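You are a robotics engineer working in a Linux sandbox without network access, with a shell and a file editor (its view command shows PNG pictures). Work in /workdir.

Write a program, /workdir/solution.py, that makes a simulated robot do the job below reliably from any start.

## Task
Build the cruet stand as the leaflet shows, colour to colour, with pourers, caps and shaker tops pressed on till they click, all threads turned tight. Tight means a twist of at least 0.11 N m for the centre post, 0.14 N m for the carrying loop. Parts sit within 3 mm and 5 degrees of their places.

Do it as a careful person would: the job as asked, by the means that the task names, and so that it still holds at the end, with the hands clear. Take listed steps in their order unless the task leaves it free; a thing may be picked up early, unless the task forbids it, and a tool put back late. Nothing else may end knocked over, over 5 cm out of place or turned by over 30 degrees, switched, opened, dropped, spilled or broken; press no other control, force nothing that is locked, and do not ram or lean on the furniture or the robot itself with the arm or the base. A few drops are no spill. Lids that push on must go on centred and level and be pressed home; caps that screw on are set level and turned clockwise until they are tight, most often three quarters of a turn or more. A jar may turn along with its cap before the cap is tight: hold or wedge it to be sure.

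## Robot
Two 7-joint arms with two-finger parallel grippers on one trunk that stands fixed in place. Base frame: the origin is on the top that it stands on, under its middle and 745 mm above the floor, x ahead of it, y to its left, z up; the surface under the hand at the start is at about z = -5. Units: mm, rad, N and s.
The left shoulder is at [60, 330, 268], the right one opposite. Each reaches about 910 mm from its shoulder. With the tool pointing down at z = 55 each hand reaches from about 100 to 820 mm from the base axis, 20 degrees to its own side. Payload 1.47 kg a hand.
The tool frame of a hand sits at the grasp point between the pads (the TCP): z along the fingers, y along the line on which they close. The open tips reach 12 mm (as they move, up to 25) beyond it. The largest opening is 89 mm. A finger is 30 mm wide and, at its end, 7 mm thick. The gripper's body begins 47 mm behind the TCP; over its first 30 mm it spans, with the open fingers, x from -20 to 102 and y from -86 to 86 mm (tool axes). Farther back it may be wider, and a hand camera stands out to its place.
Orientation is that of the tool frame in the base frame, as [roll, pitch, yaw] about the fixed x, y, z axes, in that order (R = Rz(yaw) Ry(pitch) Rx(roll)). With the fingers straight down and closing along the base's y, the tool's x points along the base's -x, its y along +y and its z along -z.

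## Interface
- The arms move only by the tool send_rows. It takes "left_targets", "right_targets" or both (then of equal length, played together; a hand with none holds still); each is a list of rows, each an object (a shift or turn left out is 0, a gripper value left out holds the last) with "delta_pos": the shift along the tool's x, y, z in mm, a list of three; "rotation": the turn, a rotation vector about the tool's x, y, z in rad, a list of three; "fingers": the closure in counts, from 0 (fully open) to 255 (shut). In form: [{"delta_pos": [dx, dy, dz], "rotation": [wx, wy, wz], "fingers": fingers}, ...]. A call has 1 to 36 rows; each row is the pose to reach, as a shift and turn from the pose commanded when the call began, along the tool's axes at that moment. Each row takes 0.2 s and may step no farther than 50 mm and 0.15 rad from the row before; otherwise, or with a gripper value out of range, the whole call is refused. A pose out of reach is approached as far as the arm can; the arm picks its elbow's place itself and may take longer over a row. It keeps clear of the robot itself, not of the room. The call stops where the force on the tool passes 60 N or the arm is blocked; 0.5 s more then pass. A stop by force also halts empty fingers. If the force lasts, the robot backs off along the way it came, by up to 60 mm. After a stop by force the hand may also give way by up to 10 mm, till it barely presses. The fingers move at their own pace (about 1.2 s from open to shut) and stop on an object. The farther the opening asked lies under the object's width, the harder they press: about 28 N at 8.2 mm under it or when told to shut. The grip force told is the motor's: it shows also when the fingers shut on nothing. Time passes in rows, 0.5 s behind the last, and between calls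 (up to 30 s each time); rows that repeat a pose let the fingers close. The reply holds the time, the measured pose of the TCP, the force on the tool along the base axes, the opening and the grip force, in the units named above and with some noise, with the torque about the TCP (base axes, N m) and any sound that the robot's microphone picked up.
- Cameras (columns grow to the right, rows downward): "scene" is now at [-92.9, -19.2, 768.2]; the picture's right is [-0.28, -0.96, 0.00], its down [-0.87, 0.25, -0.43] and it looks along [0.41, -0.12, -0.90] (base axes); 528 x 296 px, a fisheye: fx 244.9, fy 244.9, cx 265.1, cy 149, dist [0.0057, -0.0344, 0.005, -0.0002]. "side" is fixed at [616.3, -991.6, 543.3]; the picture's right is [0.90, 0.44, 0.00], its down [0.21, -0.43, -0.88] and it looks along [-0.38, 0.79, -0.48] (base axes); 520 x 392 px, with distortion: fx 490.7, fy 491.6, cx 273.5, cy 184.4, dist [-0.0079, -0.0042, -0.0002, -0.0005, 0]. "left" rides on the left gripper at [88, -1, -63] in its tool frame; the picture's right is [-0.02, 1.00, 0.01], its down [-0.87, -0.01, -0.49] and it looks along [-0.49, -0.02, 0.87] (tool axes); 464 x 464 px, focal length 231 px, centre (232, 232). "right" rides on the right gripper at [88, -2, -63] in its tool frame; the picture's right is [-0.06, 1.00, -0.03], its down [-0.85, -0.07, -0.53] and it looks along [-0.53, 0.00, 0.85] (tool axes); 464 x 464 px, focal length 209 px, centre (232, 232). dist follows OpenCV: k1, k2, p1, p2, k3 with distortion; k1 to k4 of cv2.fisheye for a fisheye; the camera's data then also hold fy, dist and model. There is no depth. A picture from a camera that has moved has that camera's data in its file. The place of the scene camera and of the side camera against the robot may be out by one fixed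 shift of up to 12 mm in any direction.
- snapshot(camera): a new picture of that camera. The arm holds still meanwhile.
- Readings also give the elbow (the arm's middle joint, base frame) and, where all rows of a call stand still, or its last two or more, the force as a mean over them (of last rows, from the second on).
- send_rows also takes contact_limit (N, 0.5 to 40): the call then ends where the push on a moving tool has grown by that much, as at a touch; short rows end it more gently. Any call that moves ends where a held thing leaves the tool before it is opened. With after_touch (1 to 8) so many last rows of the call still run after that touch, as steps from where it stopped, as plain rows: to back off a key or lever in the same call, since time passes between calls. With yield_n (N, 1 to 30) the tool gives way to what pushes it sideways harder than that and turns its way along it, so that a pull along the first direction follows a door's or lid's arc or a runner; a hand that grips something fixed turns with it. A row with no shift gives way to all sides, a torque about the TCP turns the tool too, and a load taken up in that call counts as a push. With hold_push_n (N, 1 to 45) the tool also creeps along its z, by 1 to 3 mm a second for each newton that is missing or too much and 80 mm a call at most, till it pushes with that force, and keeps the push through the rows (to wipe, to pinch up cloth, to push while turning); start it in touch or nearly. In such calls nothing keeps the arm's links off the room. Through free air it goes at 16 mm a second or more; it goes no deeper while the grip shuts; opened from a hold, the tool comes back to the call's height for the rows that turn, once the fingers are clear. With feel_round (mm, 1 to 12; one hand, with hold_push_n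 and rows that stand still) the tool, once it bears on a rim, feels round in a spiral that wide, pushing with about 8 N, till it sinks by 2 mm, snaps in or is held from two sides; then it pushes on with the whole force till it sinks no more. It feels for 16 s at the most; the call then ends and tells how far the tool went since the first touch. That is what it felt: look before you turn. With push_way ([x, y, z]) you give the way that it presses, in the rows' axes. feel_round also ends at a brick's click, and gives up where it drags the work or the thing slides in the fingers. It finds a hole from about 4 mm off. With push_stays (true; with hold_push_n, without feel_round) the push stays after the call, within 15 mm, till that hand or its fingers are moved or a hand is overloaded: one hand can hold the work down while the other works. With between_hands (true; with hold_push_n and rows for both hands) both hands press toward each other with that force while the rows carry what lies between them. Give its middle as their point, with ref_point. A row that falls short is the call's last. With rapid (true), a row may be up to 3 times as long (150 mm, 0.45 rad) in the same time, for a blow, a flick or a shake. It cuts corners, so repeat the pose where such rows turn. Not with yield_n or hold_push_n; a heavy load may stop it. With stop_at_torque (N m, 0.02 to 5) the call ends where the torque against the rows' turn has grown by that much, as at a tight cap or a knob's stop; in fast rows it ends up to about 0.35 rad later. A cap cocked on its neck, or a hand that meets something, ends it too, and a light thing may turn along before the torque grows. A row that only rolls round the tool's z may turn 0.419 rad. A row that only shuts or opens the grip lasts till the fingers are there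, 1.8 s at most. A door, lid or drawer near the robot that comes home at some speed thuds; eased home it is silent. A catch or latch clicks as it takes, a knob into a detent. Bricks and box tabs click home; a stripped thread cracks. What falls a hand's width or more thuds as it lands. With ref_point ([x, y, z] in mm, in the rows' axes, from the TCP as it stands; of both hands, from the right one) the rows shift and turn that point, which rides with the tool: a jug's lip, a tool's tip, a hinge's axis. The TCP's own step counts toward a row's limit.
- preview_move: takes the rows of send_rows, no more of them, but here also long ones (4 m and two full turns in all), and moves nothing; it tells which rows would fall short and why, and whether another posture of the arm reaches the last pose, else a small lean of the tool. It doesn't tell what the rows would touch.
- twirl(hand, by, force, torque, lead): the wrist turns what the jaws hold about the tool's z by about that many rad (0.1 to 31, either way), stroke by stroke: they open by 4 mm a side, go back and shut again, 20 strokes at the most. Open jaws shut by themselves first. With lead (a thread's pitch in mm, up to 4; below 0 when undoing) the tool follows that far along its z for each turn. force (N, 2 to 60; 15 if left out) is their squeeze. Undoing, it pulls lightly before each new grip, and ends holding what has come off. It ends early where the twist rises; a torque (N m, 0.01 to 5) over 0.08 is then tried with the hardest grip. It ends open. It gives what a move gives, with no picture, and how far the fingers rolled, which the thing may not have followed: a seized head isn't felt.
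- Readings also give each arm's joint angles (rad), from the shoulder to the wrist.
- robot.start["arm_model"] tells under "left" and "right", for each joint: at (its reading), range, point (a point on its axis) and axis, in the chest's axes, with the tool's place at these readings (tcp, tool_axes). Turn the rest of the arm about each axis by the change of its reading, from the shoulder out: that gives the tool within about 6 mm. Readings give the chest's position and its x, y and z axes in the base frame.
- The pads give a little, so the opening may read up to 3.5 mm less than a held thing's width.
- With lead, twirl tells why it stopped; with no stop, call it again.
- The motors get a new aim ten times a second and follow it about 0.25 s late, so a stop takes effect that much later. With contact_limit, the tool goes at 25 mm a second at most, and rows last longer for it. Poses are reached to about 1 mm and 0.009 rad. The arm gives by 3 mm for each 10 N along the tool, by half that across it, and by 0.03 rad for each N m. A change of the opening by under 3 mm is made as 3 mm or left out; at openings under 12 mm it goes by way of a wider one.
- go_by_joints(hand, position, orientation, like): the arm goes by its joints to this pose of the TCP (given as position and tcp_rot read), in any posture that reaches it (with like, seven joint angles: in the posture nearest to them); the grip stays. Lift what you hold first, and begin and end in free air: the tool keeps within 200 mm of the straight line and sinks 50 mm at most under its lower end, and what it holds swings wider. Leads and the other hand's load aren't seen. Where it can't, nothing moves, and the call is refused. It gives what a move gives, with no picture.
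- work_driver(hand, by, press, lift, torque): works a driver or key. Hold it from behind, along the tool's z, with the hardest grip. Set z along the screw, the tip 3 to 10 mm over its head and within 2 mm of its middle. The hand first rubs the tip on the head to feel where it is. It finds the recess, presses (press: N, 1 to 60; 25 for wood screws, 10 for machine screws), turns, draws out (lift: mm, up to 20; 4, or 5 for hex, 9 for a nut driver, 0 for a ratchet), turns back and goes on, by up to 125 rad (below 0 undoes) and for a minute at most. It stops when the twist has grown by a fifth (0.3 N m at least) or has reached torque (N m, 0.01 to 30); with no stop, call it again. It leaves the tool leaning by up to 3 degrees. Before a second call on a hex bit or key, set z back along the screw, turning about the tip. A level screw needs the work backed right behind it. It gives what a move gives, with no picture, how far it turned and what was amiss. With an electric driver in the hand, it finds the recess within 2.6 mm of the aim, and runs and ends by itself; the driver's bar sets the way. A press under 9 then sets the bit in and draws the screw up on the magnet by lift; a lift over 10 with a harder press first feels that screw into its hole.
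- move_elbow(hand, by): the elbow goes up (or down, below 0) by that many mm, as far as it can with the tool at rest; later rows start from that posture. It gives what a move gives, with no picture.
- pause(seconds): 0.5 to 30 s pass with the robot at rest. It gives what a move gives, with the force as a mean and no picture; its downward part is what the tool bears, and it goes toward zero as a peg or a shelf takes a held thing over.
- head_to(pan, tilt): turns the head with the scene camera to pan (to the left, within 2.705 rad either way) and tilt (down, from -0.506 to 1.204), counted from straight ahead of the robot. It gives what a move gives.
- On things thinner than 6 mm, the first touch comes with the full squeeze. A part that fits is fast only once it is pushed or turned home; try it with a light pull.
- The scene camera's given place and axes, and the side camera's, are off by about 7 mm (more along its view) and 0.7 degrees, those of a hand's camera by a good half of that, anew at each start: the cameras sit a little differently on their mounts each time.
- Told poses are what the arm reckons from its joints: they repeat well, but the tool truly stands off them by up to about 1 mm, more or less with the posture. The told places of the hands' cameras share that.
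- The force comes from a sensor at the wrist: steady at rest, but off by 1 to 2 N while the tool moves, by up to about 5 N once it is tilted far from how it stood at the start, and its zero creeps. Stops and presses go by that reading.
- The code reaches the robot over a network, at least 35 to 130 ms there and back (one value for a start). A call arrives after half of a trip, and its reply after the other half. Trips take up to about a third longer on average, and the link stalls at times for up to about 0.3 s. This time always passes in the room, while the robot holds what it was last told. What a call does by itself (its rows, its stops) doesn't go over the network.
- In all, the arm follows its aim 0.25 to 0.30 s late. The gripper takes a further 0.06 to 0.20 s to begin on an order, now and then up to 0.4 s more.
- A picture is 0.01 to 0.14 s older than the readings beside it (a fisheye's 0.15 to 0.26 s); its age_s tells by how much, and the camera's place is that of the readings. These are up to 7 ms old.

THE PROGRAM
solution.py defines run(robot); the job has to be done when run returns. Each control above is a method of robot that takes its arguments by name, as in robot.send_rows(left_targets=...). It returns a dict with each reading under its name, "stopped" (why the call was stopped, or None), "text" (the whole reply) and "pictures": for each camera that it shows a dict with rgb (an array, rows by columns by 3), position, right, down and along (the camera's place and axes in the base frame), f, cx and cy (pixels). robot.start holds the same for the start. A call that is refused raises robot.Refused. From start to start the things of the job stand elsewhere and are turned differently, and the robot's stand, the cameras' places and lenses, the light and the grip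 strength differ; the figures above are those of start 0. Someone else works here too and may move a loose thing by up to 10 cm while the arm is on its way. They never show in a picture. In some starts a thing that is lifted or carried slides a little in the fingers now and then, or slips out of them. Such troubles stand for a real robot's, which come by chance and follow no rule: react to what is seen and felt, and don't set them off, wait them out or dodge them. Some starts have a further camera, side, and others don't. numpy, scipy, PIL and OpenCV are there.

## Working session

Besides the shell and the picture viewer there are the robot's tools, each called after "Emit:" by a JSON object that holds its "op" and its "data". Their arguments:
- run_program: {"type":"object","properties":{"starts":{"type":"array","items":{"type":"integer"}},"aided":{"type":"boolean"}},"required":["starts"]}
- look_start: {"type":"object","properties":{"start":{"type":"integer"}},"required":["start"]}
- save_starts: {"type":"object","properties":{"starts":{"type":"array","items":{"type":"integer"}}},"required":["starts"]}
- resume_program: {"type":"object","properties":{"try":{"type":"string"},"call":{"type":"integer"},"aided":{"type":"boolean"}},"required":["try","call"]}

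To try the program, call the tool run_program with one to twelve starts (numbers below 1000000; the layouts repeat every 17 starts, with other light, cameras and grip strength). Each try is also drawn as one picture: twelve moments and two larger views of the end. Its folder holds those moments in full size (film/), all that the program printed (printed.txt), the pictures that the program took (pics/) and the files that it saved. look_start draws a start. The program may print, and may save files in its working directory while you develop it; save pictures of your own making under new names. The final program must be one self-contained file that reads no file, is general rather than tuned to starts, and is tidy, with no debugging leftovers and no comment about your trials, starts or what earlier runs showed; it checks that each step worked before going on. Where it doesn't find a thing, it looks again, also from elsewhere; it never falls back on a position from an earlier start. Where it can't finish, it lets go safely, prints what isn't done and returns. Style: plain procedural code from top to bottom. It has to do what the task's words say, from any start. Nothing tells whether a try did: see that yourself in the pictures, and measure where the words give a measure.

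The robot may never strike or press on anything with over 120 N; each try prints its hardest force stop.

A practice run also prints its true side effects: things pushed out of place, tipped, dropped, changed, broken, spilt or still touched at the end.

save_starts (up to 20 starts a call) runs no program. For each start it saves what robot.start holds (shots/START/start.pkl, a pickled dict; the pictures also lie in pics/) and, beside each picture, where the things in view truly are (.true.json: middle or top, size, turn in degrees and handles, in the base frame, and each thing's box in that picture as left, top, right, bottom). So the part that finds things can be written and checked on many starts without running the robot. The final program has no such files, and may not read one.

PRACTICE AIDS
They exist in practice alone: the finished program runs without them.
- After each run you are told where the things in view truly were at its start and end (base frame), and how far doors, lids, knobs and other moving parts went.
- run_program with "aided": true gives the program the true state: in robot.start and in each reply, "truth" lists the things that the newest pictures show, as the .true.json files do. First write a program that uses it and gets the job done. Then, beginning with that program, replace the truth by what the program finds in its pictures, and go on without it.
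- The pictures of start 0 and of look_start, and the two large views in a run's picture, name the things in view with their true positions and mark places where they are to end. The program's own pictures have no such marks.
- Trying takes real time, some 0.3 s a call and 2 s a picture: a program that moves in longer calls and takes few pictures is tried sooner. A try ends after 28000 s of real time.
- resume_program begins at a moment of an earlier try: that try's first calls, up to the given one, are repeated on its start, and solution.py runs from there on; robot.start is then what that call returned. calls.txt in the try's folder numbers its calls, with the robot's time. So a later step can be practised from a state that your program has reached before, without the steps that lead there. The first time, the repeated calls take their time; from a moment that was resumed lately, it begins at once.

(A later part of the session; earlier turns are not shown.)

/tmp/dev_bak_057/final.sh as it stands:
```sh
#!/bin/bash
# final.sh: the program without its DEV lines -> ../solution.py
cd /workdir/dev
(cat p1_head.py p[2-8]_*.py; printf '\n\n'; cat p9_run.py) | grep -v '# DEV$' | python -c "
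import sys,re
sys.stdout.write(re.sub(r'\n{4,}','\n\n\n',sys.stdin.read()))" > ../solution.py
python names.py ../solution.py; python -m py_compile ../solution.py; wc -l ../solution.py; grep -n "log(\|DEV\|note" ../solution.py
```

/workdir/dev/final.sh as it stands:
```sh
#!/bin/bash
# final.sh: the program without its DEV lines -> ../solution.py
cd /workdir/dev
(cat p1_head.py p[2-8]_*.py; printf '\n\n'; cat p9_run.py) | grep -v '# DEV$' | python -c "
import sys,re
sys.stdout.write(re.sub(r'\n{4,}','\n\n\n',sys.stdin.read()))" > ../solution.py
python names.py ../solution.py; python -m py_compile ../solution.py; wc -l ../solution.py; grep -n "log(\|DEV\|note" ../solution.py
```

```bash
cd /workdir/dev; cat p1_head.py p2_arm.py
```

```text
"""Builds the cruet stand in the leaflet's order.

The hand cameras find the parts and are calibrated on the wells of the base. Each part is measured
from close by, taken with a grip that also suits its place, set there by touch, and then checked.
Lengths are in mm, angles in rad and forces in N; places are in the robot's base frame.
"""
from functools import lru_cache

import cv2
import numpy as np
from scipy.sparse.csgraph import dijkstra
from scipy.spatial.transform import Rotation as Rot

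HANDS = ('left', 'right')
UP = np.array([0.0, 0.0, 1.0])

# All that is known in this run: the robot, its last readings, the parts and what stands around.
W = {}


def unit(v):
    v = np.asarray(v, float)
    return v / (np.linalg.norm(v, axis=-1, keepdims=True) + 1e-12)


def turn(axis, angle):
    return Rot.from_rotvec(unit(axis) * angle).as_matrix()


def heading(angle):
    return np.array([np.cos(angle), np.sin(angle), 0.0])


def bearing(v):
    return np.arctan2(v[1], v[0])


def wrap(angle):
    return (angle + np.pi) % (2 * np.pi) - np.pi


def tool_axes(yaw, tilt=0.0):
    """Fingers down and the camera on the side of yaw; a tilt over 0 raises the camera's side."""
    return turn(UP, yaw) @ turn([0, 1, 0], -tilt) @ np.diag([1.0, -1.0, -1.0])


# ---------------------------------------------------------------- kinematics

def load_arms(start):
    chest = np.array(start['chest position'], float)
    for hand in HANDS:
        model = start['arm_model'][hand]
        axis = unit(model['axis'])
        W['arm'][hand] = dict(
            at=np.array(model['at']), low=np.array(model['range'])[:, 0], high=np.array(model['range'])[:, 1],
            point=np.array(model['point']) + chest, axis=axis, cross=[np.cross(np.eye(3), a) for a in axis],
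            tcp=np.array(model['tcp']) + chest, axes=Rot.from_matrix(np.array(model['tool_axes']).T).as_matrix())


def forward(hand, q):
    """For rows of joint angles: the TCP, the tool's axes, and a point and the axis of each joint."""
    arm, q = W['arm'][hand], np.atleast_2d(q)
    R, shift = np.tile(np.eye(3), (len(q), 1, 1)), np.zeros((len(q), 3))
    points, axes = np.zeros((len(q), 7, 3)), np.zeros((len(q), 7, 3))
    for j in range(7):
        points[:, j] = R @ arm['point'][j] + shift
        axes[:, j] = R @ arm['axis'][j]
        K, angle = arm['cross'][j], (q[:, j] - arm['at'][j])[:, None, None]
        R = R @ (np.eye(3) + np.sin(angle) * K + (1 - np.cos(angle)) * (K @ K))
        shift = points[:, j] - R @ arm['point'][j]
    return R @ arm['tcp'] + shift, R @ arm['axes'], points, axes


EASY_POSTURE = np.array([0, -0.2, 0, 2.1, 0, 1.2, 0])
EASY_WEIGHT = np.array([0.3, 0.6, 0.7, 0.3, 0.45, 0.35, 0.15])


def inverse(hand, p, R, q, steps, relax=0):
    """Joint angles near q for tool poses. The first `relax` steps also draw toward an easy posture."""
    arm, q = W['arm'][hand], np.atleast_2d(q).copy()
    for step in range(steps):
        tcp, axes, points, joint_axes = forward(hand, q)
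        error = np.hstack([(p - tcp) / 250, Rot.from_matrix(R @ axes.transpose(0, 2, 1)).as_rotvec()])
        J = np.concatenate([np.cross(joint_axes, tcp[:, None] - points) / 250, joint_axes], 2)
        pull = np.zeros_like(q)
        if step < relax:
            pull = 0.5 * (np.clip(q, arm['low'] + 0.4, arm['high'] - 0.4) - q) + 0.15 * EASY_WEIGHT ** 2 * (EASY_POSTURE - q)
        rest = error - np.einsum('njk,nj->nk', J, pull)
        dq = pull + (J @ np.linalg.solve(J.transpose(0, 2, 1) @ J + 1e-3 * np.eye(6), rest[:, :, None]))[:, :, 0]
        q += dq / np.maximum(1, np.abs(dq).max(1) / 0.6)[:, None]
        if relax:
            q[:, ::2] = wrap(q[:, ::2])
    return q, (np.linalg.norm(error, axis=1) < 4e-3) & (joint_room(hand, q) > 0.04)


def joint_room(hand, q):
    arm = W['arm'][hand]
    return np.minimum(q - arm['low'], arm['high'] - q).min(-1)


# ---------------------------------------------------------------- clearance

def tip_reach(width):
    """How far the finger tips stand beyond the TCP at an opening."""
    return np.sqrt(55.0 ** 2 - (width / 2 - 9.0) ** 2) - 30.0


def hand_balls(width):
    """Balls (x, y, z, radius) that fill the hand, in its tool frame; those of the fingers come first."""
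    tip, balls = tip_reach(width), []
    for side in (-1, 1):
        balls += [(x, side * (width / 2 + 3.5), tip - z, 3.5) for x in (-12, -4, 4, 12) for z in (3, 12, 23, 35)]
        balls += [(x, side * (width / 2 + 9), tip - z, 5) for x in (-5, 5) for z in (18, 32)]
    for side in (-1, 1):
        balls += [(0, side * (width / 2 + 12), tip - 47, 14), (0, side * (width / 2 + 26), tip - 61, 13),
                  (0, side * (56 + 0.25 * width), -33 - 0.38 * width, 13)]
    for z in (-56, -74, -94, -116, -138):
        back, front = -12 + 0.16 * (z + 56), 21 - 0.08 * (z + 56)
        balls += [(x, y, z, 12) for x in (back, front) for y in (-43, -26, -9, 9, 26, 43)]
        balls += [(4, y, z, 12) for y in ((-43, -26, -9, 9, 26, 43) if z == -56 else (-43, 43))]
    balls += [(x, y, z, 9) for x in (-51, -38) for y in (-16, 0, 16) for z in (-88, -101, -114)]
    balls += [(93, 0, -79, 27), (72, 0, -97, 12), (52, 0, -111, 12), (0, 45, -165, 14), (0, -45, -165, 14)]
    balls += [(0, 0, z, 46) for z in (-165, -200, -235, -268)]
    return np.array(balls, float)


FINGER_BALLS = 40


def arm_balls(points, axes):
    """Balls round the links from the shoulder to the wrist, for rows of joint points and axes."""
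    shoulder, upper, elbow, wrist = points[:, 1], points[:, 2], points[:, 3], points[:, 5]
    middles = [shoulder, (shoulder + upper) / 2, (upper + elbow) / 2, elbow + 95 * axes[:, 3]]
    # The forearm bends out to the side, both behind the elbow and before the wrist.
    back = ((elbow - wrist) * axes[:, 4]).sum(1)[:, None] * axes[:, 4]
    middles += [wrist + 0.85 * back + 55 * axes[:, 3], wrist + 0.27 * back + 60 * axes[:, 5], wrist + 60 * axes[:, 5]]
    middles += [elbow + t * (wrist - elbow) for t in (0.25, 0.5, 0.75, 1.0)]
    return np.stack(middles, 1), np.array([95.0, 85, 105, 55, 60, 50, 50, 100, 85, 70, 68])


def block(middle, half, radius=0.0, axes=np.eye(3)):
    """An obstacle: a box whose edges along its z are rounded by radius, so also a cylinder."""
    return dict(middle=np.array(middle, float), half=np.array(half, float), radius=radius, axes=axes)


def block_distance(b, X):
    d = np.abs((X - b['middle']) @ b['axes']) - b['half']
    x, y, z = d[..., 0], d[..., 1], d[..., 2]
    flat = np.hypot(np.maximum(x, 0), np.maximum(y, 0)) + np.minimum(np.maximum(x, y), 0) - b['radius']
    return np.hypot(np.maximum(flat, 0), np.maximum(z, 0)) + np.minimum(np.maximum(flat, z), 0)


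def gaps(X, radii, blocks):
    """The free space round each ball, up to 40 mm."""
    gap = np.full(X.shape[:-1], 40.0)
    middle = X.mean(-2)
    extent = (np.linalg.norm(X - middle[:, None], axis=-1) + radii).max(-1)
    for b in blocks:
        near = block_distance(b, middle) < extent + 40
        if near.any():
            gap[near] = np.minimum(gap[near], block_distance(b, X[near]) - radii)
    return gap


def tool_gaps(p, R, balls, blocks):
    return gaps(balls[:, :3] @ R.transpose(0, 2, 1) + p[:, None], balls[:, 3], blocks)


def robot_blocks():
    blocks = [block([0, 0, 30], [0, 0, 45], 56), block([0, 0, 105], [78, 26, 22]), block([-35, 0, 450], [45, 0, 380], 30)]
    for hand in HANDS:
        x, y, z = W['arm'][hand]['point'][0]
        blocks += [block([x, y, z / 2], [0, 0, z / 2], 56), block([x, y, 0], [0, 0, 12], 65)]
    return blocks


def foot_zones():
    """The zones round the feet of its arms into which the robot doesn't let a hand."""
    return [block(W['arm'][hand]['point'][0] * [1, 1, 0] + [17, 0, z], [0, 0, z - 30], radius)
            for hand in HANDS for z, radius in ((66, 68), (115, 49))]


def posture_gaps(hand, q, blocks, other_q):
    """The least free space of an arm's links, and of its hand toward the robot's own arms."""
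    tcp, axes, *pivots = forward(hand, q)
    links, radii = arm_balls(*pivots)
    gap = gaps(links[:, 2:], radii[2:], blocks).min(1)
    spine = np.array([[0, 0, 0], [0, 0, -90], [90, 0, -80], [0, 0, -170], [0, 0, -260.0]])
    spine_radii = np.array([45.0, 68, 25, 48, 48])
    own = np.concatenate([links, spine @ axes.transpose(0, 2, 1) + tcp[:, None]], 1)
    radii = np.r_[radii, spine_radii]
    gap = np.minimum(gap, (np.linalg.norm(own[:, -6:] - own[:, :1], axis=2) - radii[-6:] - 80).min(1))
    tcp, axes, *pivots = forward(other_hand(hand), other_q)
    other = np.vstack([arm_balls(*pivots)[0][0], spine @ axes[0].T + tcp])
    between = np.linalg.norm(own[:, :, None] - other, axis=3) - np.r_[radii[:-5], spine_radii + [20, 20, 40, 20, 20]][:, None] - radii
    return np.minimum(gap, between.min((1, 2)))


# ---------------------------------------------------------------- moving

def other_hand(hand):
    return HANDS[1 - HANDS.index(hand)]


def joints(hand):
    return np.array(W['reply'][hand + '_joint angles'], float)


def opening(hand):
    return W['reply'][hand + '_width']


def force(hand):
    return np.array(W['reply'][hand + '_contact_force'], float)


def tool_pose(hand):
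    reply = W['reply']
    return np.array(reply[hand + '_position'], float), Rot.from_euler('xyz', reply[hand + '_tcp_rot']).as_matrix()


def take_reply(hand, reply, aim):
    """Keeps the readings, and the pose that the next rows count from."""
    W['reply'] = reply
    W['clicked'] |= any(line.startswith('heard') and ('snap' in line or 'click' in line) for line in reply['text'].split('\n'))
    W['aim'][hand] = tool_pose(hand) if aim is None or reply['stopped'] or 'out of reach' in reply['text'] else aim
    log_reply(hand, reply, aim)  # DEV
    return reply


def rows_along(hand, poses, step, swing=0.14):
    """Rows that lead through the poses in straight lines."""
    p0, R0 = W['aim'][hand]
    rows, (p1, R1) = [], (p0, R0)
    for p, R in poses:
        w = Rot.from_matrix(R1.T @ R).as_rotvec()
        count = int(max(1, np.ceil(np.linalg.norm(p - p1) / step), np.ceil(np.linalg.norm(w) / swing)))
        for t in np.arange(1, count + 1) / count:
            rotation = Rot.from_matrix(R0.T @ R1) * Rot.from_rotvec(t * w)
            rows.append(dict(delta_pos=(R0.T @ (p1 + t * (p - p1) - p0)).tolist(), rotation=rotation.as_rotvec().tolist()))
        p1, R1 = p, R
    return rows


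def slide(hand, p, R=None, step=40.0, swing=0.14, **options):
    """Moves the tool in a straight line."""
    R = W['aim'][hand][1] if R is None else R
    step = max(step, np.linalg.norm(p - W['aim'][hand][0]) / 35)
    rows = rows_along(hand, [(p, R)], step, swing)
    return take_reply(hand, W['robot'].send_rows(**{hand + '_targets': rows}, **options), (np.array(p), R))


def feel_to(hand, p, R, limit, step=5.0):
    """Moves the tool in a straight line till it bears on something. Gives how far it stays short."""
    way, short = unit(p - W['aim'][hand][0]), np.inf
    for _ in range(6):
        stopped = slide(hand, p, R, step, contact_limit=limit)['stopped']
        before, short = short, (p - tool_pose(hand)[0]) @ way
        if not stopped or before - short < 1:
            break
    return short


def set_opening(hand, width):
    if abs(opening(hand) - width) < 1.5:
        return
    counts = int(np.clip(round(255 * (1 - width / 89.0)), 0, 255))
    take_reply(hand, W['robot'].send_rows(**{hand + '_targets': [dict(fingers=counts)]}), W['aim'][hand])


def clearance(hand, q, balls, blocks):
    """The free space of an arm and its hand in each of some postures."""
    tcp, axes = forward(hand, q)[:2]
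    return np.minimum(tool_gaps(tcp, axes, balls, blocks).min(1), 15 + posture_gaps(hand, q, blocks, joints(other_hand(hand))))


def leg_cost(hand, q0, q1, balls, blocks, first, last, margin):
    """What a straight way in the joints costs beyond its time. On a route's first and last leg, a gap may open from a narrow end."""
    q = np.linspace(q0, q1, int(np.abs(q1 - q0).max() / 0.04) + 4)
    gap, opened = clearance(hand, q, balls, blocks), 2.0 * np.arange(len(q)) - 4
    least = np.where(first & (gap > gap[0] + opened) | last & (gap > gap[-1] + opened[::-1]), 40, gap).min()
    tcp = forward(hand, q)[0]
    # A part is carried low where that can be done.
    height = np.maximum(tcp[:, 2] - (200 if hand in W['held'] else 460), 0).sum()
    length = np.linalg.norm(np.diff(tcp, axis=0), axis=1).sum()
    return np.inf if least < margin else 0.4 * max(22 - least, 0) + 3e-4 * height + 0.002 * length


def raised(hand, q):
    """Postures with the elbow up, and with the tool higher up, drawn back, or nearer to the arm's foot as far as the arm can follow."""
    tcp, axes = forward(hand, q)[:2]
    inward = unit((W['arm'][hand]['point'][0] - tcp[0]) * [1, 1, 0])
    found = [np.r_[q[0], q[1] + by, q[2:]] for by in (0.3, 0.55) if q[1] < -0.9]
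    for way, steps in ((UP, (70, 140, 210)), (-axes[0, :, 2], (50, 110)), (inward + UP, (100, 200))):
        via = q
        for step in steps:
            via, ok = inverse(hand, tcp + step * way, axes, via, 8)
            if not ok[0] or tcp[0, 2] + step > 470:
                break
            found.append(via[0])
    return found


def midway(hand, q0, q1):
    """Postures between two others, with the tool at several heights on an arc round the arm's foot."""
    foot, found = W['arm'][hand]['point'][0] * [1, 1, 0], []
    ends = forward(hand, np.array([q0, q1]))[0] - foot
    for t in (0.3, 0.5, 0.7):
        seed = q0 + t * (q1 - q0)
        axes = forward(hand, seed)[1][0]
        radius = max(np.hypot(ends[:, 0], ends[:, 1]) @ [1 - t, t], 290)
        place = foot + radius * heading(np.clip(bearing(ends.T) @ [1 - t, t], -1.1, 1.1))
        upright = Rot.align_vectors([-UP], [axes[:, 2]])[0].as_matrix() @ axes
        places = place + np.tile([180, 260, 380], 2)[:, None] * UP
        q, ok = inverse(hand, places, np.repeat([axes, upright], 3, 0), np.tile(seed, (6, 1)), 14)
        found += list(q[ok])
    return found


def swing_to(hand, q):
    """One straight way in the joints, in pieces short enough for the robot to take it as it is."""
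    way = np.linspace(joints(hand), q, 21)
    tcp, axes = forward(hand, way)[:2]
    bulge = np.linalg.norm(tcp - np.linspace(tcp[0], tcp[-1], 21), axis=1).max()
    tips_load = hand in W['held'] and (axes[:, 2] @ axes[0, 2]).min() < np.cos(0.65)
    if bulge > 150 or tips_load or tcp[:, 2].min() < min(tcp[0, 2], tcp[-1, 2]) - 35:
        return swing_to(hand, way[10]) and swing_to(hand, q)
    try:
        reply = W['robot'].go_by_joints(hand=hand, position=tcp[-1].tolist(), like=q.tolist(),
                                        orientation=Rot.from_matrix(axes[-1]).as_euler('xyz').tolist())
    except W['robot'].Refused:
        log('refused', hand, q, joints(hand), _sys.exc_info()[1])  # DEV
        return False
    W['trail'][hand] = [way[0]] + W['trail'][hand][:5]
    return not take_reply(hand, reply, (tcp[-1], axes[-1]))['stopped']


def travel(hand, q):
    """Takes the arm to a posture on the cheapest route that keeps it, and what it holds, clear of all else."""
    blocks, q0 = obstacles(), joints(hand)
    balls = np.vstack([hand_balls(opening(hand)), held_balls(hand)])
    rest = np.r_[W['park'][hand][:6], (q0[6] + q[6]) / 2]
    vias = np.array(raised(hand, q0) + raised(hand, q) + midway(hand, q0, q) + [rest])
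    nodes = np.vstack([q0, q, *W['trail'][hand], vias[clearance(hand, vias, balls, blocks) > 5]])
    # The way by which the arm has come needs less of a margin.
    margins = np.r_[1, 5, [1] * len(W['trail'][hand]), [5] * len(vias)]
    time = np.abs(nodes[:, None] - nodes).max(2) + 0.7
    extra = np.full(time.shape, np.nan)
    while True:
        # A leg is only checked once it lies on the best route so far.
        before, route = dijkstra(time + np.where(np.isnan(extra), 1.5, extra), indices=0, return_predecessors=True)[1], [1]
        while before[route[0]] >= 0:
            route.insert(0, before[route[0]])
        if route[0] != 0:
            log('no route', hand, q0, q)  # DEV
            return False
        unchecked = [(a, b) for a, b in zip(route, route[1:]) if np.isnan(extra[a, b])]
        if not unchecked:
            return all(swing_to(hand, nodes[k]) for k in route[1:])
        a, b = unchecked[0] if unchecked[-1][1] != 1 else unchecked[-1]
        extra[a, b] = extra[b, a] = leg_cost(hand, nodes[a], nodes[b], balls, blocks, a == 0, b == 1, margins[[a, b]].max())


def choose_parks(y):
    """Postures in which the hands wait, high up and out of the way of work at y."""
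    for hand in HANDS:
        x, side, _ = W['arm'][hand]['point'][0]
        place = np.array([x, side, 450]) + 280 * heading(np.clip(y / 300, -0.6, 0.6) * (y * side > 0))
        W['park'][hand] = inverse(hand, place, tool_axes(0), EASY_POSTURE, 30, relax=20)[0][0]


def edge_up(hand, highest):
    """Raises, by touch, a hand that is too hemmed in for any route."""
    p, R = W['aim'][hand]
    return p[2] < highest and feel_to(hand, p + 60 * UP, R, 8) < 50


def park(hand):
    q = np.r_[W['park'][hand][:6], np.clip(joints(hand)[6], -2, 2)]
    return np.abs(joints(hand) - q)[:6].max() < 0.05 or travel(hand, q) or edge_up(hand, 350) and travel(hand, q)


def find_postures(hand, p, R, blocks, coming_from):
    """For paths of tool poses (paths x poses): the best joint angles at the first pose, and their cost.

    The cost is infinite where the arm can't follow a path."""
    count, length = p.shape[:2]
    wrist = p[:, -1] - 247 * R[:, -1, :, 2] - W['arm'][hand]['point'][0]
    toward = np.arctan2(wrist[:, 1], wrist[:, 0]) * W['arm'][hand]['axis'][0, 2]
    seeds = np.array([[0, -0.2, 0, 2.1, 0, 1.2, 0], [0.8, -0.5, -0.8, 2.4, -0.6, 1.2, 0], [-0.8, -0.5, 0.8, 2.4, 0.6, 1.2, 0],
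                      [0, 0.2, 0, 2.1, 2.0, 0.6, -2], [0, 0.2, 0, 2.1, -2.0, 0.6, 2]])
    index = np.repeat(np.arange(count), len(seeds))
    q = np.tile(seeds, (count, 1))
    q[:, 0] += toward[index]
    q, ok = inverse(hand, p[index, -1], R[index, -1], q, 24, relax=19)
    cost = np.zeros(len(q))
    for k in range(length - 1, -1, -1):
        q, index, cost = q[ok], index[ok], cost[ok]
        if not len(q):
            return np.zeros((count, 7)), np.full(count, np.inf)
        before = q
        q, ok = inverse(hand, p[index, k], R[index, k], q, 6)
        gap = posture_gaps(hand, q, blocks, W['park'][other_hand(hand)])
        ok &= (gap > 0) & (np.abs(q - before)[:, :6].max(1) < 0.7)
        strain = (((q - EASY_POSTURE) * EASY_WEIGHT) ** 2).sum(1) + 12 * np.maximum(0.3 - joint_room(hand, q), 0) + 3 * (q[:, 5] < 0.1)
        cost = np.maximum(cost, strain + 0.06 * (40 - gap) + 8 * np.maximum(0.7 - q[:, 3], 0) + 20 * np.maximum(q[:, 3] - 2.85, 0))
    cost = np.where(ok, cost + 0.3 * (np.abs(q - coming_from) * [1, 1, 1, 1, 2, 2, 1]).max(1), np.inf)
    best_q, best = np.zeros((count, 7)), np.full(count, np.inf)
    order = np.argsort(-cost)
    best_q[index[order]], best[index[order]] = q[order], cost[order]
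    return best_q, best


def begin(robot):
    W.clear()
    W.update(robot=robot, reply=robot.start, arm={}, aim={}, park={}, held={}, parts={}, mounted=[], done=[], leaflet=[], cloth=[],
             unseen=[], tried=[], clicked=False, mount={hand: np.zeros(6) for hand in HANDS}, trail={hand: [] for hand in HANDS})
    load_arms(robot.start)
    for hand in HANDS:
        W['aim'][hand] = tool_pose(hand)
    choose_parks(0)
```

```bash
cd /workdir/dev; cat p7_grip.py
```

```text
# ---------------------------------------------------------------- planning a grip

# For each kind: the height at which it is taken, its width there, how far the tips go past that point,
# and the tool's leans against its axis (degrees; below 0 the camera's side is lowered) with their costs.
SMALL_LEANS = {0: 0, -20: 0, -29: 1.5, -35: 0.5, -45: 0, -60: 0.7, -75: 2.5, 60: 2, 75: 2.5, 90: 4}
BOTTLE_LEANS = {-20: 0, -30: 0.3, -45: 1, -60: 3, 45: 2, 60: 3, 75: 4, 85: 5}
GRIPS = dict(post=(106, 12, 20, {0: 0, -45: 5, -60: 5, -75: 5, 75: 6}), plate=(2, 29.2, 6.5, {0: 0, -10: 3}),
             sleeve=(72, 23, 14, {0: 0, -20: 0.7, 20: 0.7, -45: 3, -60: 4, -75: 5, 75: 6}),
             loop=(10, 26, 3.5, {-45: 0.3, -52: 0, -60: 0, -68: 1.5, -76: 4}),
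             cruet=(64, 39.4, 13, BOTTLE_LEANS), shaker=(57, 40, 12, BOTTLE_LEANS),
             pourer=(17, 24.6, 8, SMALL_LEANS), cap=(16, 19, 7, SMALL_LEANS), top=(7, 42.6, 6, {-15: 0, -20: 0.5, -27: 2, -45: 6}))
RING_GRIP = (34.5, 41, 9, {0: 0, -20: 1})


def grip_for(name):
    """A part that lies is taken less deep. A loop that stands is taken by its ring, as the ground leaves no room beside its hub."""
    height, width, depth, leans = GRIPS[kind_of(name)]
    if W['parts'][name]['R'][2, 2] < 0.7:
        return height, width, min(depth, 0.4 * width), leans
    return RING_GRIP if name == 'loop' else GRIPS[kind_of(name)]


def way_back(kind):
    """How far the tool has to stand back from its grip to be clear of the part."""
    height, _, depth, _ = GRIPS[kind]
    return 35 if kind == 'loop' else max(35, KINDS[kind]['height'] - height + depth + 14)


def path_gaps(p, R, width, blocks):
    """The least free space of the fingers and of the rest of the hand on paths (paths x places) of the tool."""
    gap = tool_gaps(p.reshape(-1, 3), np.repeat(R, p.shape[1], 0), hand_balls(width), blocks).reshape(*p.shape[:2], -1).min(1)
    return gap[:, :FINGER_BALLS].min(1), gap[:, FINGER_BALLS:].min(1)


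def gap_cost(fingers, body):
    return np.where((fingers > 0.5) & (body > 3), 0.4 * np.maximum(6 - fingers, 0) + 0.2 * np.maximum(15 - body, 0), np.inf)


def reach_cost(hand, p, R, cost, most, coming_from):
    """Adds the arm's cost to those of the cheapest paths; gives the postures at their starts, too."""
    q, total = np.zeros((len(p), 7)), np.full(len(p), np.inf)
    some = np.argsort(cost)[:min(most, np.isfinite(cost).sum())]
    if len(some):
        q[some], total[some] = find_postures(hand, p[some], np.repeat(R[some, None], p.shape[1], 1), obstacles(), coming_from)
    return q, total + cost


def grips_on(name, skew, any_way):
    """The tool's poses that grip a part as it rests: places, axes, costs and leans; and the width that they grip.

    skew turns the grips about the upright; a quarter turn takes a lying part by its ends. With any_way,
    a lying part may also be taken such that it can't be stood up."""
    kind, part, info = kind_of(name), W['parts'][name], KINDS[kind_of(name)]
    height, width, depth, leans = grip_for(name)
    frame, by_corners = part['R'], kind in SMALL or kind in ('post', 'sleeve') and part['R'][2, 2] < 0.7
    rows = [(part['p'], tool_axes(0), np.inf, 0)]
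    if 'period' not in info:
        frame = turn(UP, bearing(frame[:, 2])) @ turn([0, 1, 0], np.arccos(np.clip(frame[2, 2], -1, 1)))
    if skew:
        height, width = info['height'] / 2, np.cos(skew) * width + abs(np.sin(skew)) * (info['height'] if abs(skew) > 1 else 25)
    if frame[2, 2] < -0.7:
        # What stands on its head is taken such that it can be laid on its side.
        height, leans, by_corners = 6.5, {-122: 0, -126: 0, 144: 0, 148: 0}, kind == 'top'
    elif any_way and frame[2, 2] < 0.7:
        leans = {**leans, -100: 4, 100: 4, -113: 4.5, -125: 5, 125: 5, -135: 5.5}
    for lean, cost in leans.items():
        for spin in np.arange(0, 6.28, info.get('period', np.pi / 12)):
            R = turn(UP, skew) @ frame @ tool_axes(spin, np.radians(lean))
            # The plate is taken through two neighbouring rings; upright, the hand has the hub on its camera's side.
            point = height * UP + (52 if lean else -52) * (kind == 'plate') * heading(spin)
            # Pads that lie across a cap or a pourer are set high, or they would land on what it goes on.
            point += 6.5 * UP * (dict(cap=55, pourer=80).get(kind, 95) < abs(lean) < 95 and not skew)
            # A part that lies low is held by the pads' lower corners, and the loop's hub so that they miss its ring.
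            aside = 11.5 * np.sign(lean) if kind == 'loop' and abs(lean) > 30 else 14 * R[2, 0] * R[2, 2] * by_corners
            on_pad = [aside, 0, tip_reach(width) - depth]
            if R[2, 2] < -0.45 and abs(R[2, 1]) < 0.55:
                rows.append((part['p'] + frame @ point - R @ on_pad, R, cost + 6 * abs(R[2, 1]), lean))
                if abs(lean) > 90 and height > 50:
                    # A long part that is only to be moved may be taken near its foot, too.
                    rows.append((rows[-1][0] - 36 * frame[:, 2], R, rows[-1][2] + 1, lean))
    return (*(np.array(column) for column in zip(*rows)), width)


def ways_to_take(name, skew, any_way):
    """The grips on a part with the tool's paths (approach, grip, lifted): paths, axes, openings, costs and leans."""
    at, R, cost, lean, width = grips_on(name, skew, any_way)
    for tried_p, tried_R in W['tried']:
        cost += 5 * (np.linalg.norm(at - tried_p, axis=1) < 20) * np.exp(4 * ((R * tried_R).sum((1, 2)) - 3))
    # By an arm's foot, fingers that are wide open get farther in, and the part is drawn out the way that they came.
    by_foot = min(block_distance(b, middle_of(name)) for b in foot_zones()) < 50
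    lift, ways = 10 * UP - 40 * R[:, :, 2] if by_foot else 0 * at + 40 * UP, []
    for play, more in ((12, 0), (7, 1.5), (88 - width, 1))[:2 + by_foot]:
        p = at[:, None] + np.stack([-way_back(kind_of(name)) * R[:, :, 2], -12 * R[:, :, 2], 0 * at, lift], 1)
        low = np.full(len(p), True)
        for _ in range(9):
            low[low] = np.minimum(*(path_gaps(p[low, 2:3], R[low], width + extra, ground_blocks())[0] for extra in (0, play))) < 1.5
            if not low.any():
                break
            p[low] += UP
        for _ in range(6 * (by_foot or skew != 0)):
            hemmed = path_gaps(p[:, 2:3], R, width + play, foot_zones() + W['leaflet'])[0] < 1.5
            p[hemmed] -= R[hemmed, None, :, 2] * [1, 1, 0] * (1 if by_foot else 1.7)
        short = ((at - p[:, 2]) * R[:, :, 2]).sum(1) / max(grip_for(name)[2], 6)
        # The fingers go in by touch, so they may brush the cloth, and at need the leaflet.
        fingers = path_gaps(p, R, width + play, standing_blocks([name, 'cloth'] + ['leaflet'] * (abs(float(skew)) > 1)) + foot_zones())[0]
        low |= short > (1.2 if name == 'plate' else 0.65)
        more += gap_cost(fingers, path_gaps(p, R, width + play, obstacles([name]))[1]) + np.where(low, np.inf, 6 * short ** 2)
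        ways.append((p, R, np.full(len(p), width + play), cost + more, lean))
    return [np.concatenate(column) for column in zip(*ways)]


def seat_in_hand(name, p, R):
    """How a part sits in the hand once the fingers shut on it in a pose: the pads square it and centre it."""
    kind, part = kind_of(name), W['parts'][name]
    axis = R.T @ part['R'][:, 2]
    by_ends = abs(axis[1]) > 0.8
    height, width = (KINDS[kind]['height'] / 2, KINDS[kind]['height']) if by_ends else grip_for(name)[:2]
    axes = Rot.from_rotvec(np.cross(axis, unit(axis * ([0, 1, 0] if by_ends else [1, 0, 1])))).as_matrix() @ R.T @ part['R']
    if 'period' not in KINDS[kind]:
        axes = axes @ turn(UP, bearing(axes[0 if by_ends else 1]))
    return dict(name=name, p=((part['p'] - p) @ R + height * axis) * [1, 0, 1] - height * axes[:, 2], R=axes, width=width)


def ways_to_put(hand, grip, goals, rise, coming_from):
    """For goals (p, R) of a gripped part: the postures rise above them, and the costs."""
    R = np.array([goal_R @ grip['R'].T for _, goal_R in goals])
    at = np.array([goal_p for goal_p, _ in goals]) - R @ grip['p']
    p = np.stack([at + rise * UP, at + rise / 2 * UP, at, at - way_back(kind_of(grip['name'])) * R[:, :, 2]], 1)
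    fingers, body = path_gaps(p, R, grip['width'] + 8, obstacles([grip['name']]))
    drop = np.array([goal_p[2] - goals[0][0][2] for goal_p, _ in goals])
    q, cost = reach_cost(hand, p, R, gap_cost(fingers, body) + 0.45 * drop, 36, coming_from)
    # A wrist that has to flip over on the way swings the part far round.
    return q, cost + 2 * np.maximum(np.abs(q[:, 4] - coming_from[4]) - 1.5, 0)


def plan_grip(name, first, goals, rise, any_way=False):
    """The cheapest way to take a part such that the same hand, best the one given first, can set it to one of the goals."""
    best = dict(hand=first, cost=np.inf)
    for skew in np.array([0, 1, -1, 4, -4, 2, -2, 3, -3]) * np.pi / 8 if any_way and kind_of(name) in ('pourer', 'cap') else (0,):
        if best['cost'] < 7:
            break
        p, R, width, cost, lean = ways_to_take(name, skew, any_way)
        for hand in (first, other_hand(first)):
            q, total = reach_cost(hand, p, R, cost + 1.0 * (hand != first) + 2 * (skew != 0) + 2 * (abs(skew) > 0.5), 48, joints(hand))
            for k in sorted((np.argmin(np.where(lean == value, total, np.inf)) for value in set(lean[np.isfinite(total)])), key=total.item):
                if total[k] < best['cost']:
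                    whole = total[k] + ways_to_put(hand, seat_in_hand(name, p[k, 2], R[k]), goals, rise, q[k])[1].min()
                    if whole < best['cost']:
                        best = dict(hand=hand, path=p[k], R=R[k], q=q[k], width=width[k], skew=skew, cost=whole)
                        best['note'] = (hand, int(lean[k]), round(float(skew), 1), round(float(cost[k]), 1), round(float(total[k]), 1), round(float(whole), 1))  # DEV
    log('grip', name, best.get('note'), best.get('q'))  # DEV
    return best


def spare_goals(name, rest=0, count=1, most=np.inf):
    """Sets of poses, one for each free spot of the board, in which a part rests and can be taken to its seat for less than most."""
    info, part, found = KINDS[kind_of(name)], W['parts'][name], []
    tilt, height = info['rests'][rest]
    places = on_board(grid([50, 0, BOARD_TOP + height], 130, 400, 25)).reshape(-1, 3)
    room = np.min([block_distance(b, places) + (60 if b['half'][2] < 14 and b['radius'] < 30 else 0)
                   for b in standing_blocks([name]) + ground_blocks()[2:]], axis=0)
    worth = np.minimum(room, 125) - 0.06 * np.linalg.norm(places - [400, 0, 0], axis=1)
    for _ in range(3):
        place = places[worth.argmax()]
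        worth[np.linalg.norm(places - place, axis=1) < 90] = -np.inf
        for yaw in bearing(W['arm'][nearer_hand(place)]['point'][0] - place) + np.array([0, 0.9, -0.9, 1.8, -1.8]):
            if sum(cost < 5 for cost, _ in found) < count:
                R = turn(UP, yaw) @ turn([0, 1, 0], tilt)
                W['parts'][name] = dict(p=place - info['middle'] * R[:, 2], R=R)
                found.append((plan_to_seat(name, nearer_hand(place))['cost'], W['parts'][name]))
    W['parts'][name] = part
    drops, period = (1, 4, 7, 11) if kind_of(name) in SMALL + ('plate', 'loop') else (1,), info.get('period', np.pi / 12)
    return [[goal for drop in drops for goal in upright_goals(pose['p'] + drop * UP, period, pose['R'])]
            for cost, pose in sorted(found, key=lambda f: f[0])[:count] if cost < most]


def upright_goals(p, period=np.pi / 12, R=np.eye(3)):
    return [(p, R @ turn(UP, yaw)) for yaw in np.arange(0, 6.28, period)]


def seat_goals(name):
    return upright_goals(seat_of(name), np.pi / 3 if name == 'plate' else np.pi / 18, W['base'][1])


def plan_to_seat(name, hand):
    return plan_grip(name, hand, seat_goals(name), SEATS[kind_of(name)][1])


# ---------------------------------------------------------------- measuring and taking

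def fit_part(name, p, R, views, loose=False):
    """Refines a part's pose: (merit, p, R). Unless loose, one that rests on a flat foot or a straight side keeps its tilt."""
    kind = kind_of(name)
    tilt = 0.2 if loose or kind in ('plate', 'pourer', 'loop') else 0.002
    grey = 0.3 if kind in SMALL and colour_of(name) != 'black' else 1.0
    p, R, _ = fit(KINDS[kind]['shape'], p, R, views, [8, 8, 0.6 + 20 * tilt, tilt, tilt, 0.3], grey)
    return merit(name, p, R, views), p, R


def locate(name, middle, views):
    """A part's pose near a point: (merit, p, R). If it doesn't plainly rest on the ground, it may on an edge or on another thing."""
    places = grid(middle, 14, 14, 1.5).reshape(-1, 3)
    best = fit_part(name, *search(name, places, views, 1)[0][1:], views)
    if best[0] < 0.48:
        _, p, R = max((search(name, places, views, 1, lift)[0] for lift in (-8, -4, 0, 4, 8, 14)), key=lambda f: f[0])
        other = fit_part(name, p, R, views, True)
        best = other if other[0] > best[0] + 0.06 else best
    return best


# For each hollow kind: the radius within which its ends are judged, and how unevenly a closed end is shaded at the most.
HOLLOWS = dict(cap=(5.5, 0.04), top=(16.5, 0.08))


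def hole_shows(kind, p, R, views):
    """Over 0 if a hollow part is open at its lower end: an open end is shaded unevenly, a closed one evenly."""
    radius, most = HOLLOWS[kind]
    disc, shifts = (grid([0, 0, 0], half, half, step).reshape(-1, 3) for half, step in ((radius, 0.5), (1.5, 1.5)))
    disc, total = disc[np.linalg.norm(disc, axis=1) < radius], 0
    for view in views:
        for end, sign in ((p, 1), (p + KINDS[kind]['height'] * R[:, 2], -1)):
            facing = -sign * R[:, 2] @ unit(camera(view)[0] - end)
            if facing > 0.25:
                grey = sample(cv2.GaussianBlur(view['rgb'].mean(2), (0, 0), 1), project(view, (disc[:, None] + shifts) @ R.T + end))
                uneven = (grey - (disc + UP) @ np.linalg.lstsq(disc + UP, grey, rcond=None)[0]).std(0) / (grey.mean(0) + 10)
                total += sign * facing ** 2 * np.log(uneven.min() / most + 0.01)
                log('   end', sign, facing, 100 * uneven.min())  # DEV
    return total


def off_cloth(name):
    """If the cloth may hang over a part: some level directions in which that lies open."""
    middle = middle_of(name)
    near = [b for b in W['cloth'] if block_distance(b, middle) < 45 and kind_of(name) in SMALL]
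    away = sum(unit((middle - b['middle']) * [1, 1, 0]) * (45 - block_distance(b, middle)) for b in near)
    return [turn(UP, yaw) @ unit(away) for yaw in (-0.7, 0, 0.7) if near]


def mistaken(name, p, R, views):
    """True if the views plainly show another loose bottle in a bottle's pose. The two then change places."""
    loose = [other for other in PARTS if kind_of(other) in BOTTLES and other not in W['mounted']]
    score, other = max((merit(other, p, R, views), other) for other in loose)
    if other == name or score < 0.42:
        return False
    log('NOTE mistaken', name, other, score)  # DEV
    W['parts'][name], W['parts'][other] = W['parts'].get(other, W['parts'][name]), dict(p=p, R=R)
    return True


def measure(hand, name):
    """Looks at a part from close by and corrects its pose. False if it isn't where it was."""
    kind, middle, axis = kind_of(name), middle_of(name), W['parts'][name]['R'][:, 2]
    distance = dict(plate=230, post=230, cruet=180, shaker=170, sleeve=160).get(kind, 150)
    sides = ([axis, -axis] if kind in HOLLOWS and abs(axis[2]) < 0.7 else []) + off_cloth(name)
    views = [look(hand, middle, 105, lambda way, R: 25 * (1 - way @ unit(side + 0.6 * UP)), [name]) for side in sides]
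    views = [view for view in views if view]
    views = look_round(hand, middle, distance, 2 + (kind in ('post', 'loop', 'cap')) - len(views), [name], views=views)
    if not views:
        return False
    score, p, R = locate(name, middle, views)
    shift = (p + KINDS[kind]['middle'] * R[:, 2] - middle) * [1, 1, 0]
    if np.linalg.norm(shift) > 10:
        score, p, R = max((score, p, R), locate(name, middle + 1.5 * shift, views), key=lambda f: f[0])
    if kind in HOLLOWS and hole_shows(kind, p, R, views) < 0:
        score, p, R = fit_part(name, p + KINDS[kind]['height'] * R[:, 2], R * [1, -1, -1], views)
    log('measured', name, 0.0, score, 0.0, p, R[:, 2], p + KINDS[kind]['middle'] * R[:, 2] - middle, [v['n'] for v in views])  # DEV
    # The board's wooden strips look a little like a sleeve that lies.
    if kind in BOTTLES and mistaken(name, p, R, views) or score < (0.42 if name == 'sleeve' else 0.33):
        return False
    W['parts'][name] = dict(p=p, R=R)
    return True


def find_again(name):
    """Looks for a part that isn't where it was: round that place, under the cloth's rim, then all over the table from several sides."""
    last, tried = ground(middle_of(name) if name in W['parts'] else W['base'][0]), []
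    rounds = [(last, 3, 0.4, 0.22)] + [(ground(b['middle']), 5, 1.0, 0.2) for b in W['cloth'][:1] if kind_of(name) in SMALL]
    for spot, count, slant, least in rounds + [(None, 0, 0.0, 0.22), (None, 0, 0.6, 0.17), (None, 0, -0.6, 0.14)]:
        W['parts'].pop(name, None)
        W['unseen'] = [block(last, [0, 0, KINDS[kind_of(name)]['height']], 900)]
        views = look_round(nearer_hand(spot), spot, 240, count, ['cloth'], slant) if count else scan_table(slant)
        W['unseen'] = []
        places = grid(spot, 150, 150, 3) if count else table_places()
        for score, p, R in search_between(name, places, views, 6)[:3] if views else ():
            log('again', name, slant, score, p)  # DEV
            W['parts'][name] = dict(p=p, R=R)
            if score > (0.37 if any(np.linalg.norm(middle_of(name) - place) < 15 for place in tried) else least):
                tried.append(middle_of(name))
                if measure(nearer_hand(p), name):
                    return True
    W['parts'].pop(name, None)
    return False


def holds(hand):
    return abs(opening(hand) + 1 - W['held'][hand]['width']) < 4.5


def grasp(name, plan):
    """Shuts the fingers on a part as planned. False if it has gone, or if the grip fails."""
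    hand, part, (above, _, at, _) = plan['hand'], W['parts'][name], plan['path']
    set_opening(hand, plan['width'])
    W['tried'].append((at, plan['R']))
    if not (park(other_hand(hand)) and travel(hand, plan['q'])):
        return False
    score = match(kind_of(name), grid(middle_of(name), 4, 4, 1).reshape(-1, 3), part['R'], [snap(hand)]).max()
    log('grip', name, plan['note'])  # DEV
    log('still there', name, score)  # DEV
    if score < 0.22 and not off_cloth(name):
        return False
    # The plate's rings are so thin that the tips go down till they touch what it rests on.
    deeper = max(at[2] - tip_reach(plan['width']) - part['p'][2] + 4, 0) if name == 'plate' else 0
    if feel_to(hand, at - deeper * UP, plan['R'], 5) < 3 + deeper:
        set_opening(hand, 0)
        W['held'][hand] = seat_in_hand(name, *tool_pose(hand))
        if plan['skew'] and 15 < opening(hand) < plan['width'] - 2:
            W['held'][hand]['width'] = opening(hand) + 1
        if holds(hand):
            return True
        del W['held'][hand]
    log('NOTE grip failed', opening(hand), np.linalg.norm(tool_pose(hand)[0] - at))  # DEV
    set_opening(hand, plan['width'] + 4)
    slide(hand, above + max(tool_pose(hand)[0][2] - at[2], 0) * UP, step=20)
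    return False


def take(name, plan):
    """Picks a part up as planned. False unless it is then in the hand."""
    hand = plan['hand']
    if not grasp(name, plan):
        return False
    slide(hand, plan['path'][3], step=20)
    if not holds(hand):
        del W['held'][hand]
        draw_off(hand, plan['width'] + 6, way_back(kind_of(name)))
    return hand in W['held']


def check_grip(hand):
    """Looks whether the held part sits in the fingers as it was taken. A little slide downward is allowed for."""
    grip, view, (p, R) = W['held'][hand], snap(hand), tool_pose(hand)
    kind, taken = kind_of(grip['name']), grip.setdefault('taken', grip['p'])
    middle = taken + KINDS[kind]['middle'] * grip['R'][:, 2]
    # How far off the part is hardly shows, so that is left free.
    down, ray = unit(-R[2] * [1, 0, 1]), unit(middle - CAMERA_AT)
    shifts = grid([4, 0, 0], 8, 8, 0.5).reshape(-1, 3)[:, :2]
    views = [dict(view, place=(view['place'] - p) @ R, axes=R.T @ view['axes'])]
    scores = match(kind, middle + shifts @ [down, ray], grip['R'], views)
    best = max(scores.max(), match(kind, middle + grid([0, 0, 0], 2.5, 2.5, 0.5).reshape(-1, 3)[:, [0, 2, 1]], grip['R'], views).max())
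    slid = shifts[np.argmax(scores - 0.002 * (shifts ** 2).sum(1)), 0]
    log('in hand', grip['name'], slid, best)  # DEV
    grip['p'] = taken + slid * down * (slid > 2 and abs(down @ ray) < 0.92)
    return best > 0.23


def held_pose(hand):
    p, R = tool_pose(hand)
    return p + R @ W['held'][hand]['p'], R @ W['held'][hand]['R']


def bring(hand, goals, rise):
    """Carries the held part to rise above the best of the goals. Gives that goal, or None."""
    q, cost = ways_to_put(hand, W['held'][hand], goals, rise, joints(hand))
    for k in np.tile(np.argsort(cost)[:np.isfinite(cost).sum()], 3)[:5]:
        if holds(hand) and travel(hand, q[k]) and holds(hand):
            return goals[k]
        if holds(hand):
            edge_up(hand, 170)
    return None


def tool_for(hand, p, R):
    """The tool's pose that puts the held part in a pose."""
    axes = R @ W['held'][hand]['R'].T
    return p - axes @ W['held'][hand]['p'], axes


def draw_off(hand, width, way):
    """Opens the fingers, lifts them off whatever they rest on, and draws them back."""
    set_opening(hand, width)
    p, R = W['aim'][hand]
    slide(hand, p + 3 * UP)
    slide(hand, p + 3 * UP - way * R[:, 2], step=20)


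def let_go(hand):
    """Leaves the held part where it is. If it is seen to come along with the fingers, it is set back and they open wider."""
    (p, R), (at, axes) = held_pose(hand), tool_pose(hand)
    grip = W['held'].pop(hand)
    kind = kind_of(grip['name'])
    W['parts'][grip['name']] = dict(p=p, R=R)
    middles = grid(middle_of(grip['name']), 3, 3, 1).reshape(-1, 3)
    for wider in (0, 6, 12):
        if wider:
            feel_to(hand, at, axes, 4)
        draw_off(hand, grip['width'] + dict(cap=14, plate=18).get(kind, 8) + wider, way_back(kind))
        views = [snap(hand)]
        stays, clings = (match(kind, middles + shift, R, views).max() for shift in (0, tool_pose(hand)[0] - at))
        log('NOTE clings' if clings > stays else 'left', kind, stays, clings)  # DEV
        if clings < max(stays + 0.1, 0.38 if kind in SMALL else 0.25):
            break


def put_down(hand, goals, rise=30):
    """Sets the held part down at the best of the goals, or else under the hand. One that has slipped out is noted as lost."""
    goal = bring(hand, goals, rise) if goals and holds(hand) else None
    if holds(hand):
        p, R = tool_for(hand, *goal) if goal else (ground(tool_pose(hand)[0]), tool_pose(hand)[1])
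        feel_to(hand, p - UP, R, 4, 3.0)
        let_go(hand)
    else:
        p, R = held_pose(hand)
        W['parts'][W['held'].pop(hand)['name']] = dict(p=ground(p), R=np.eye(3), lost=True)
```

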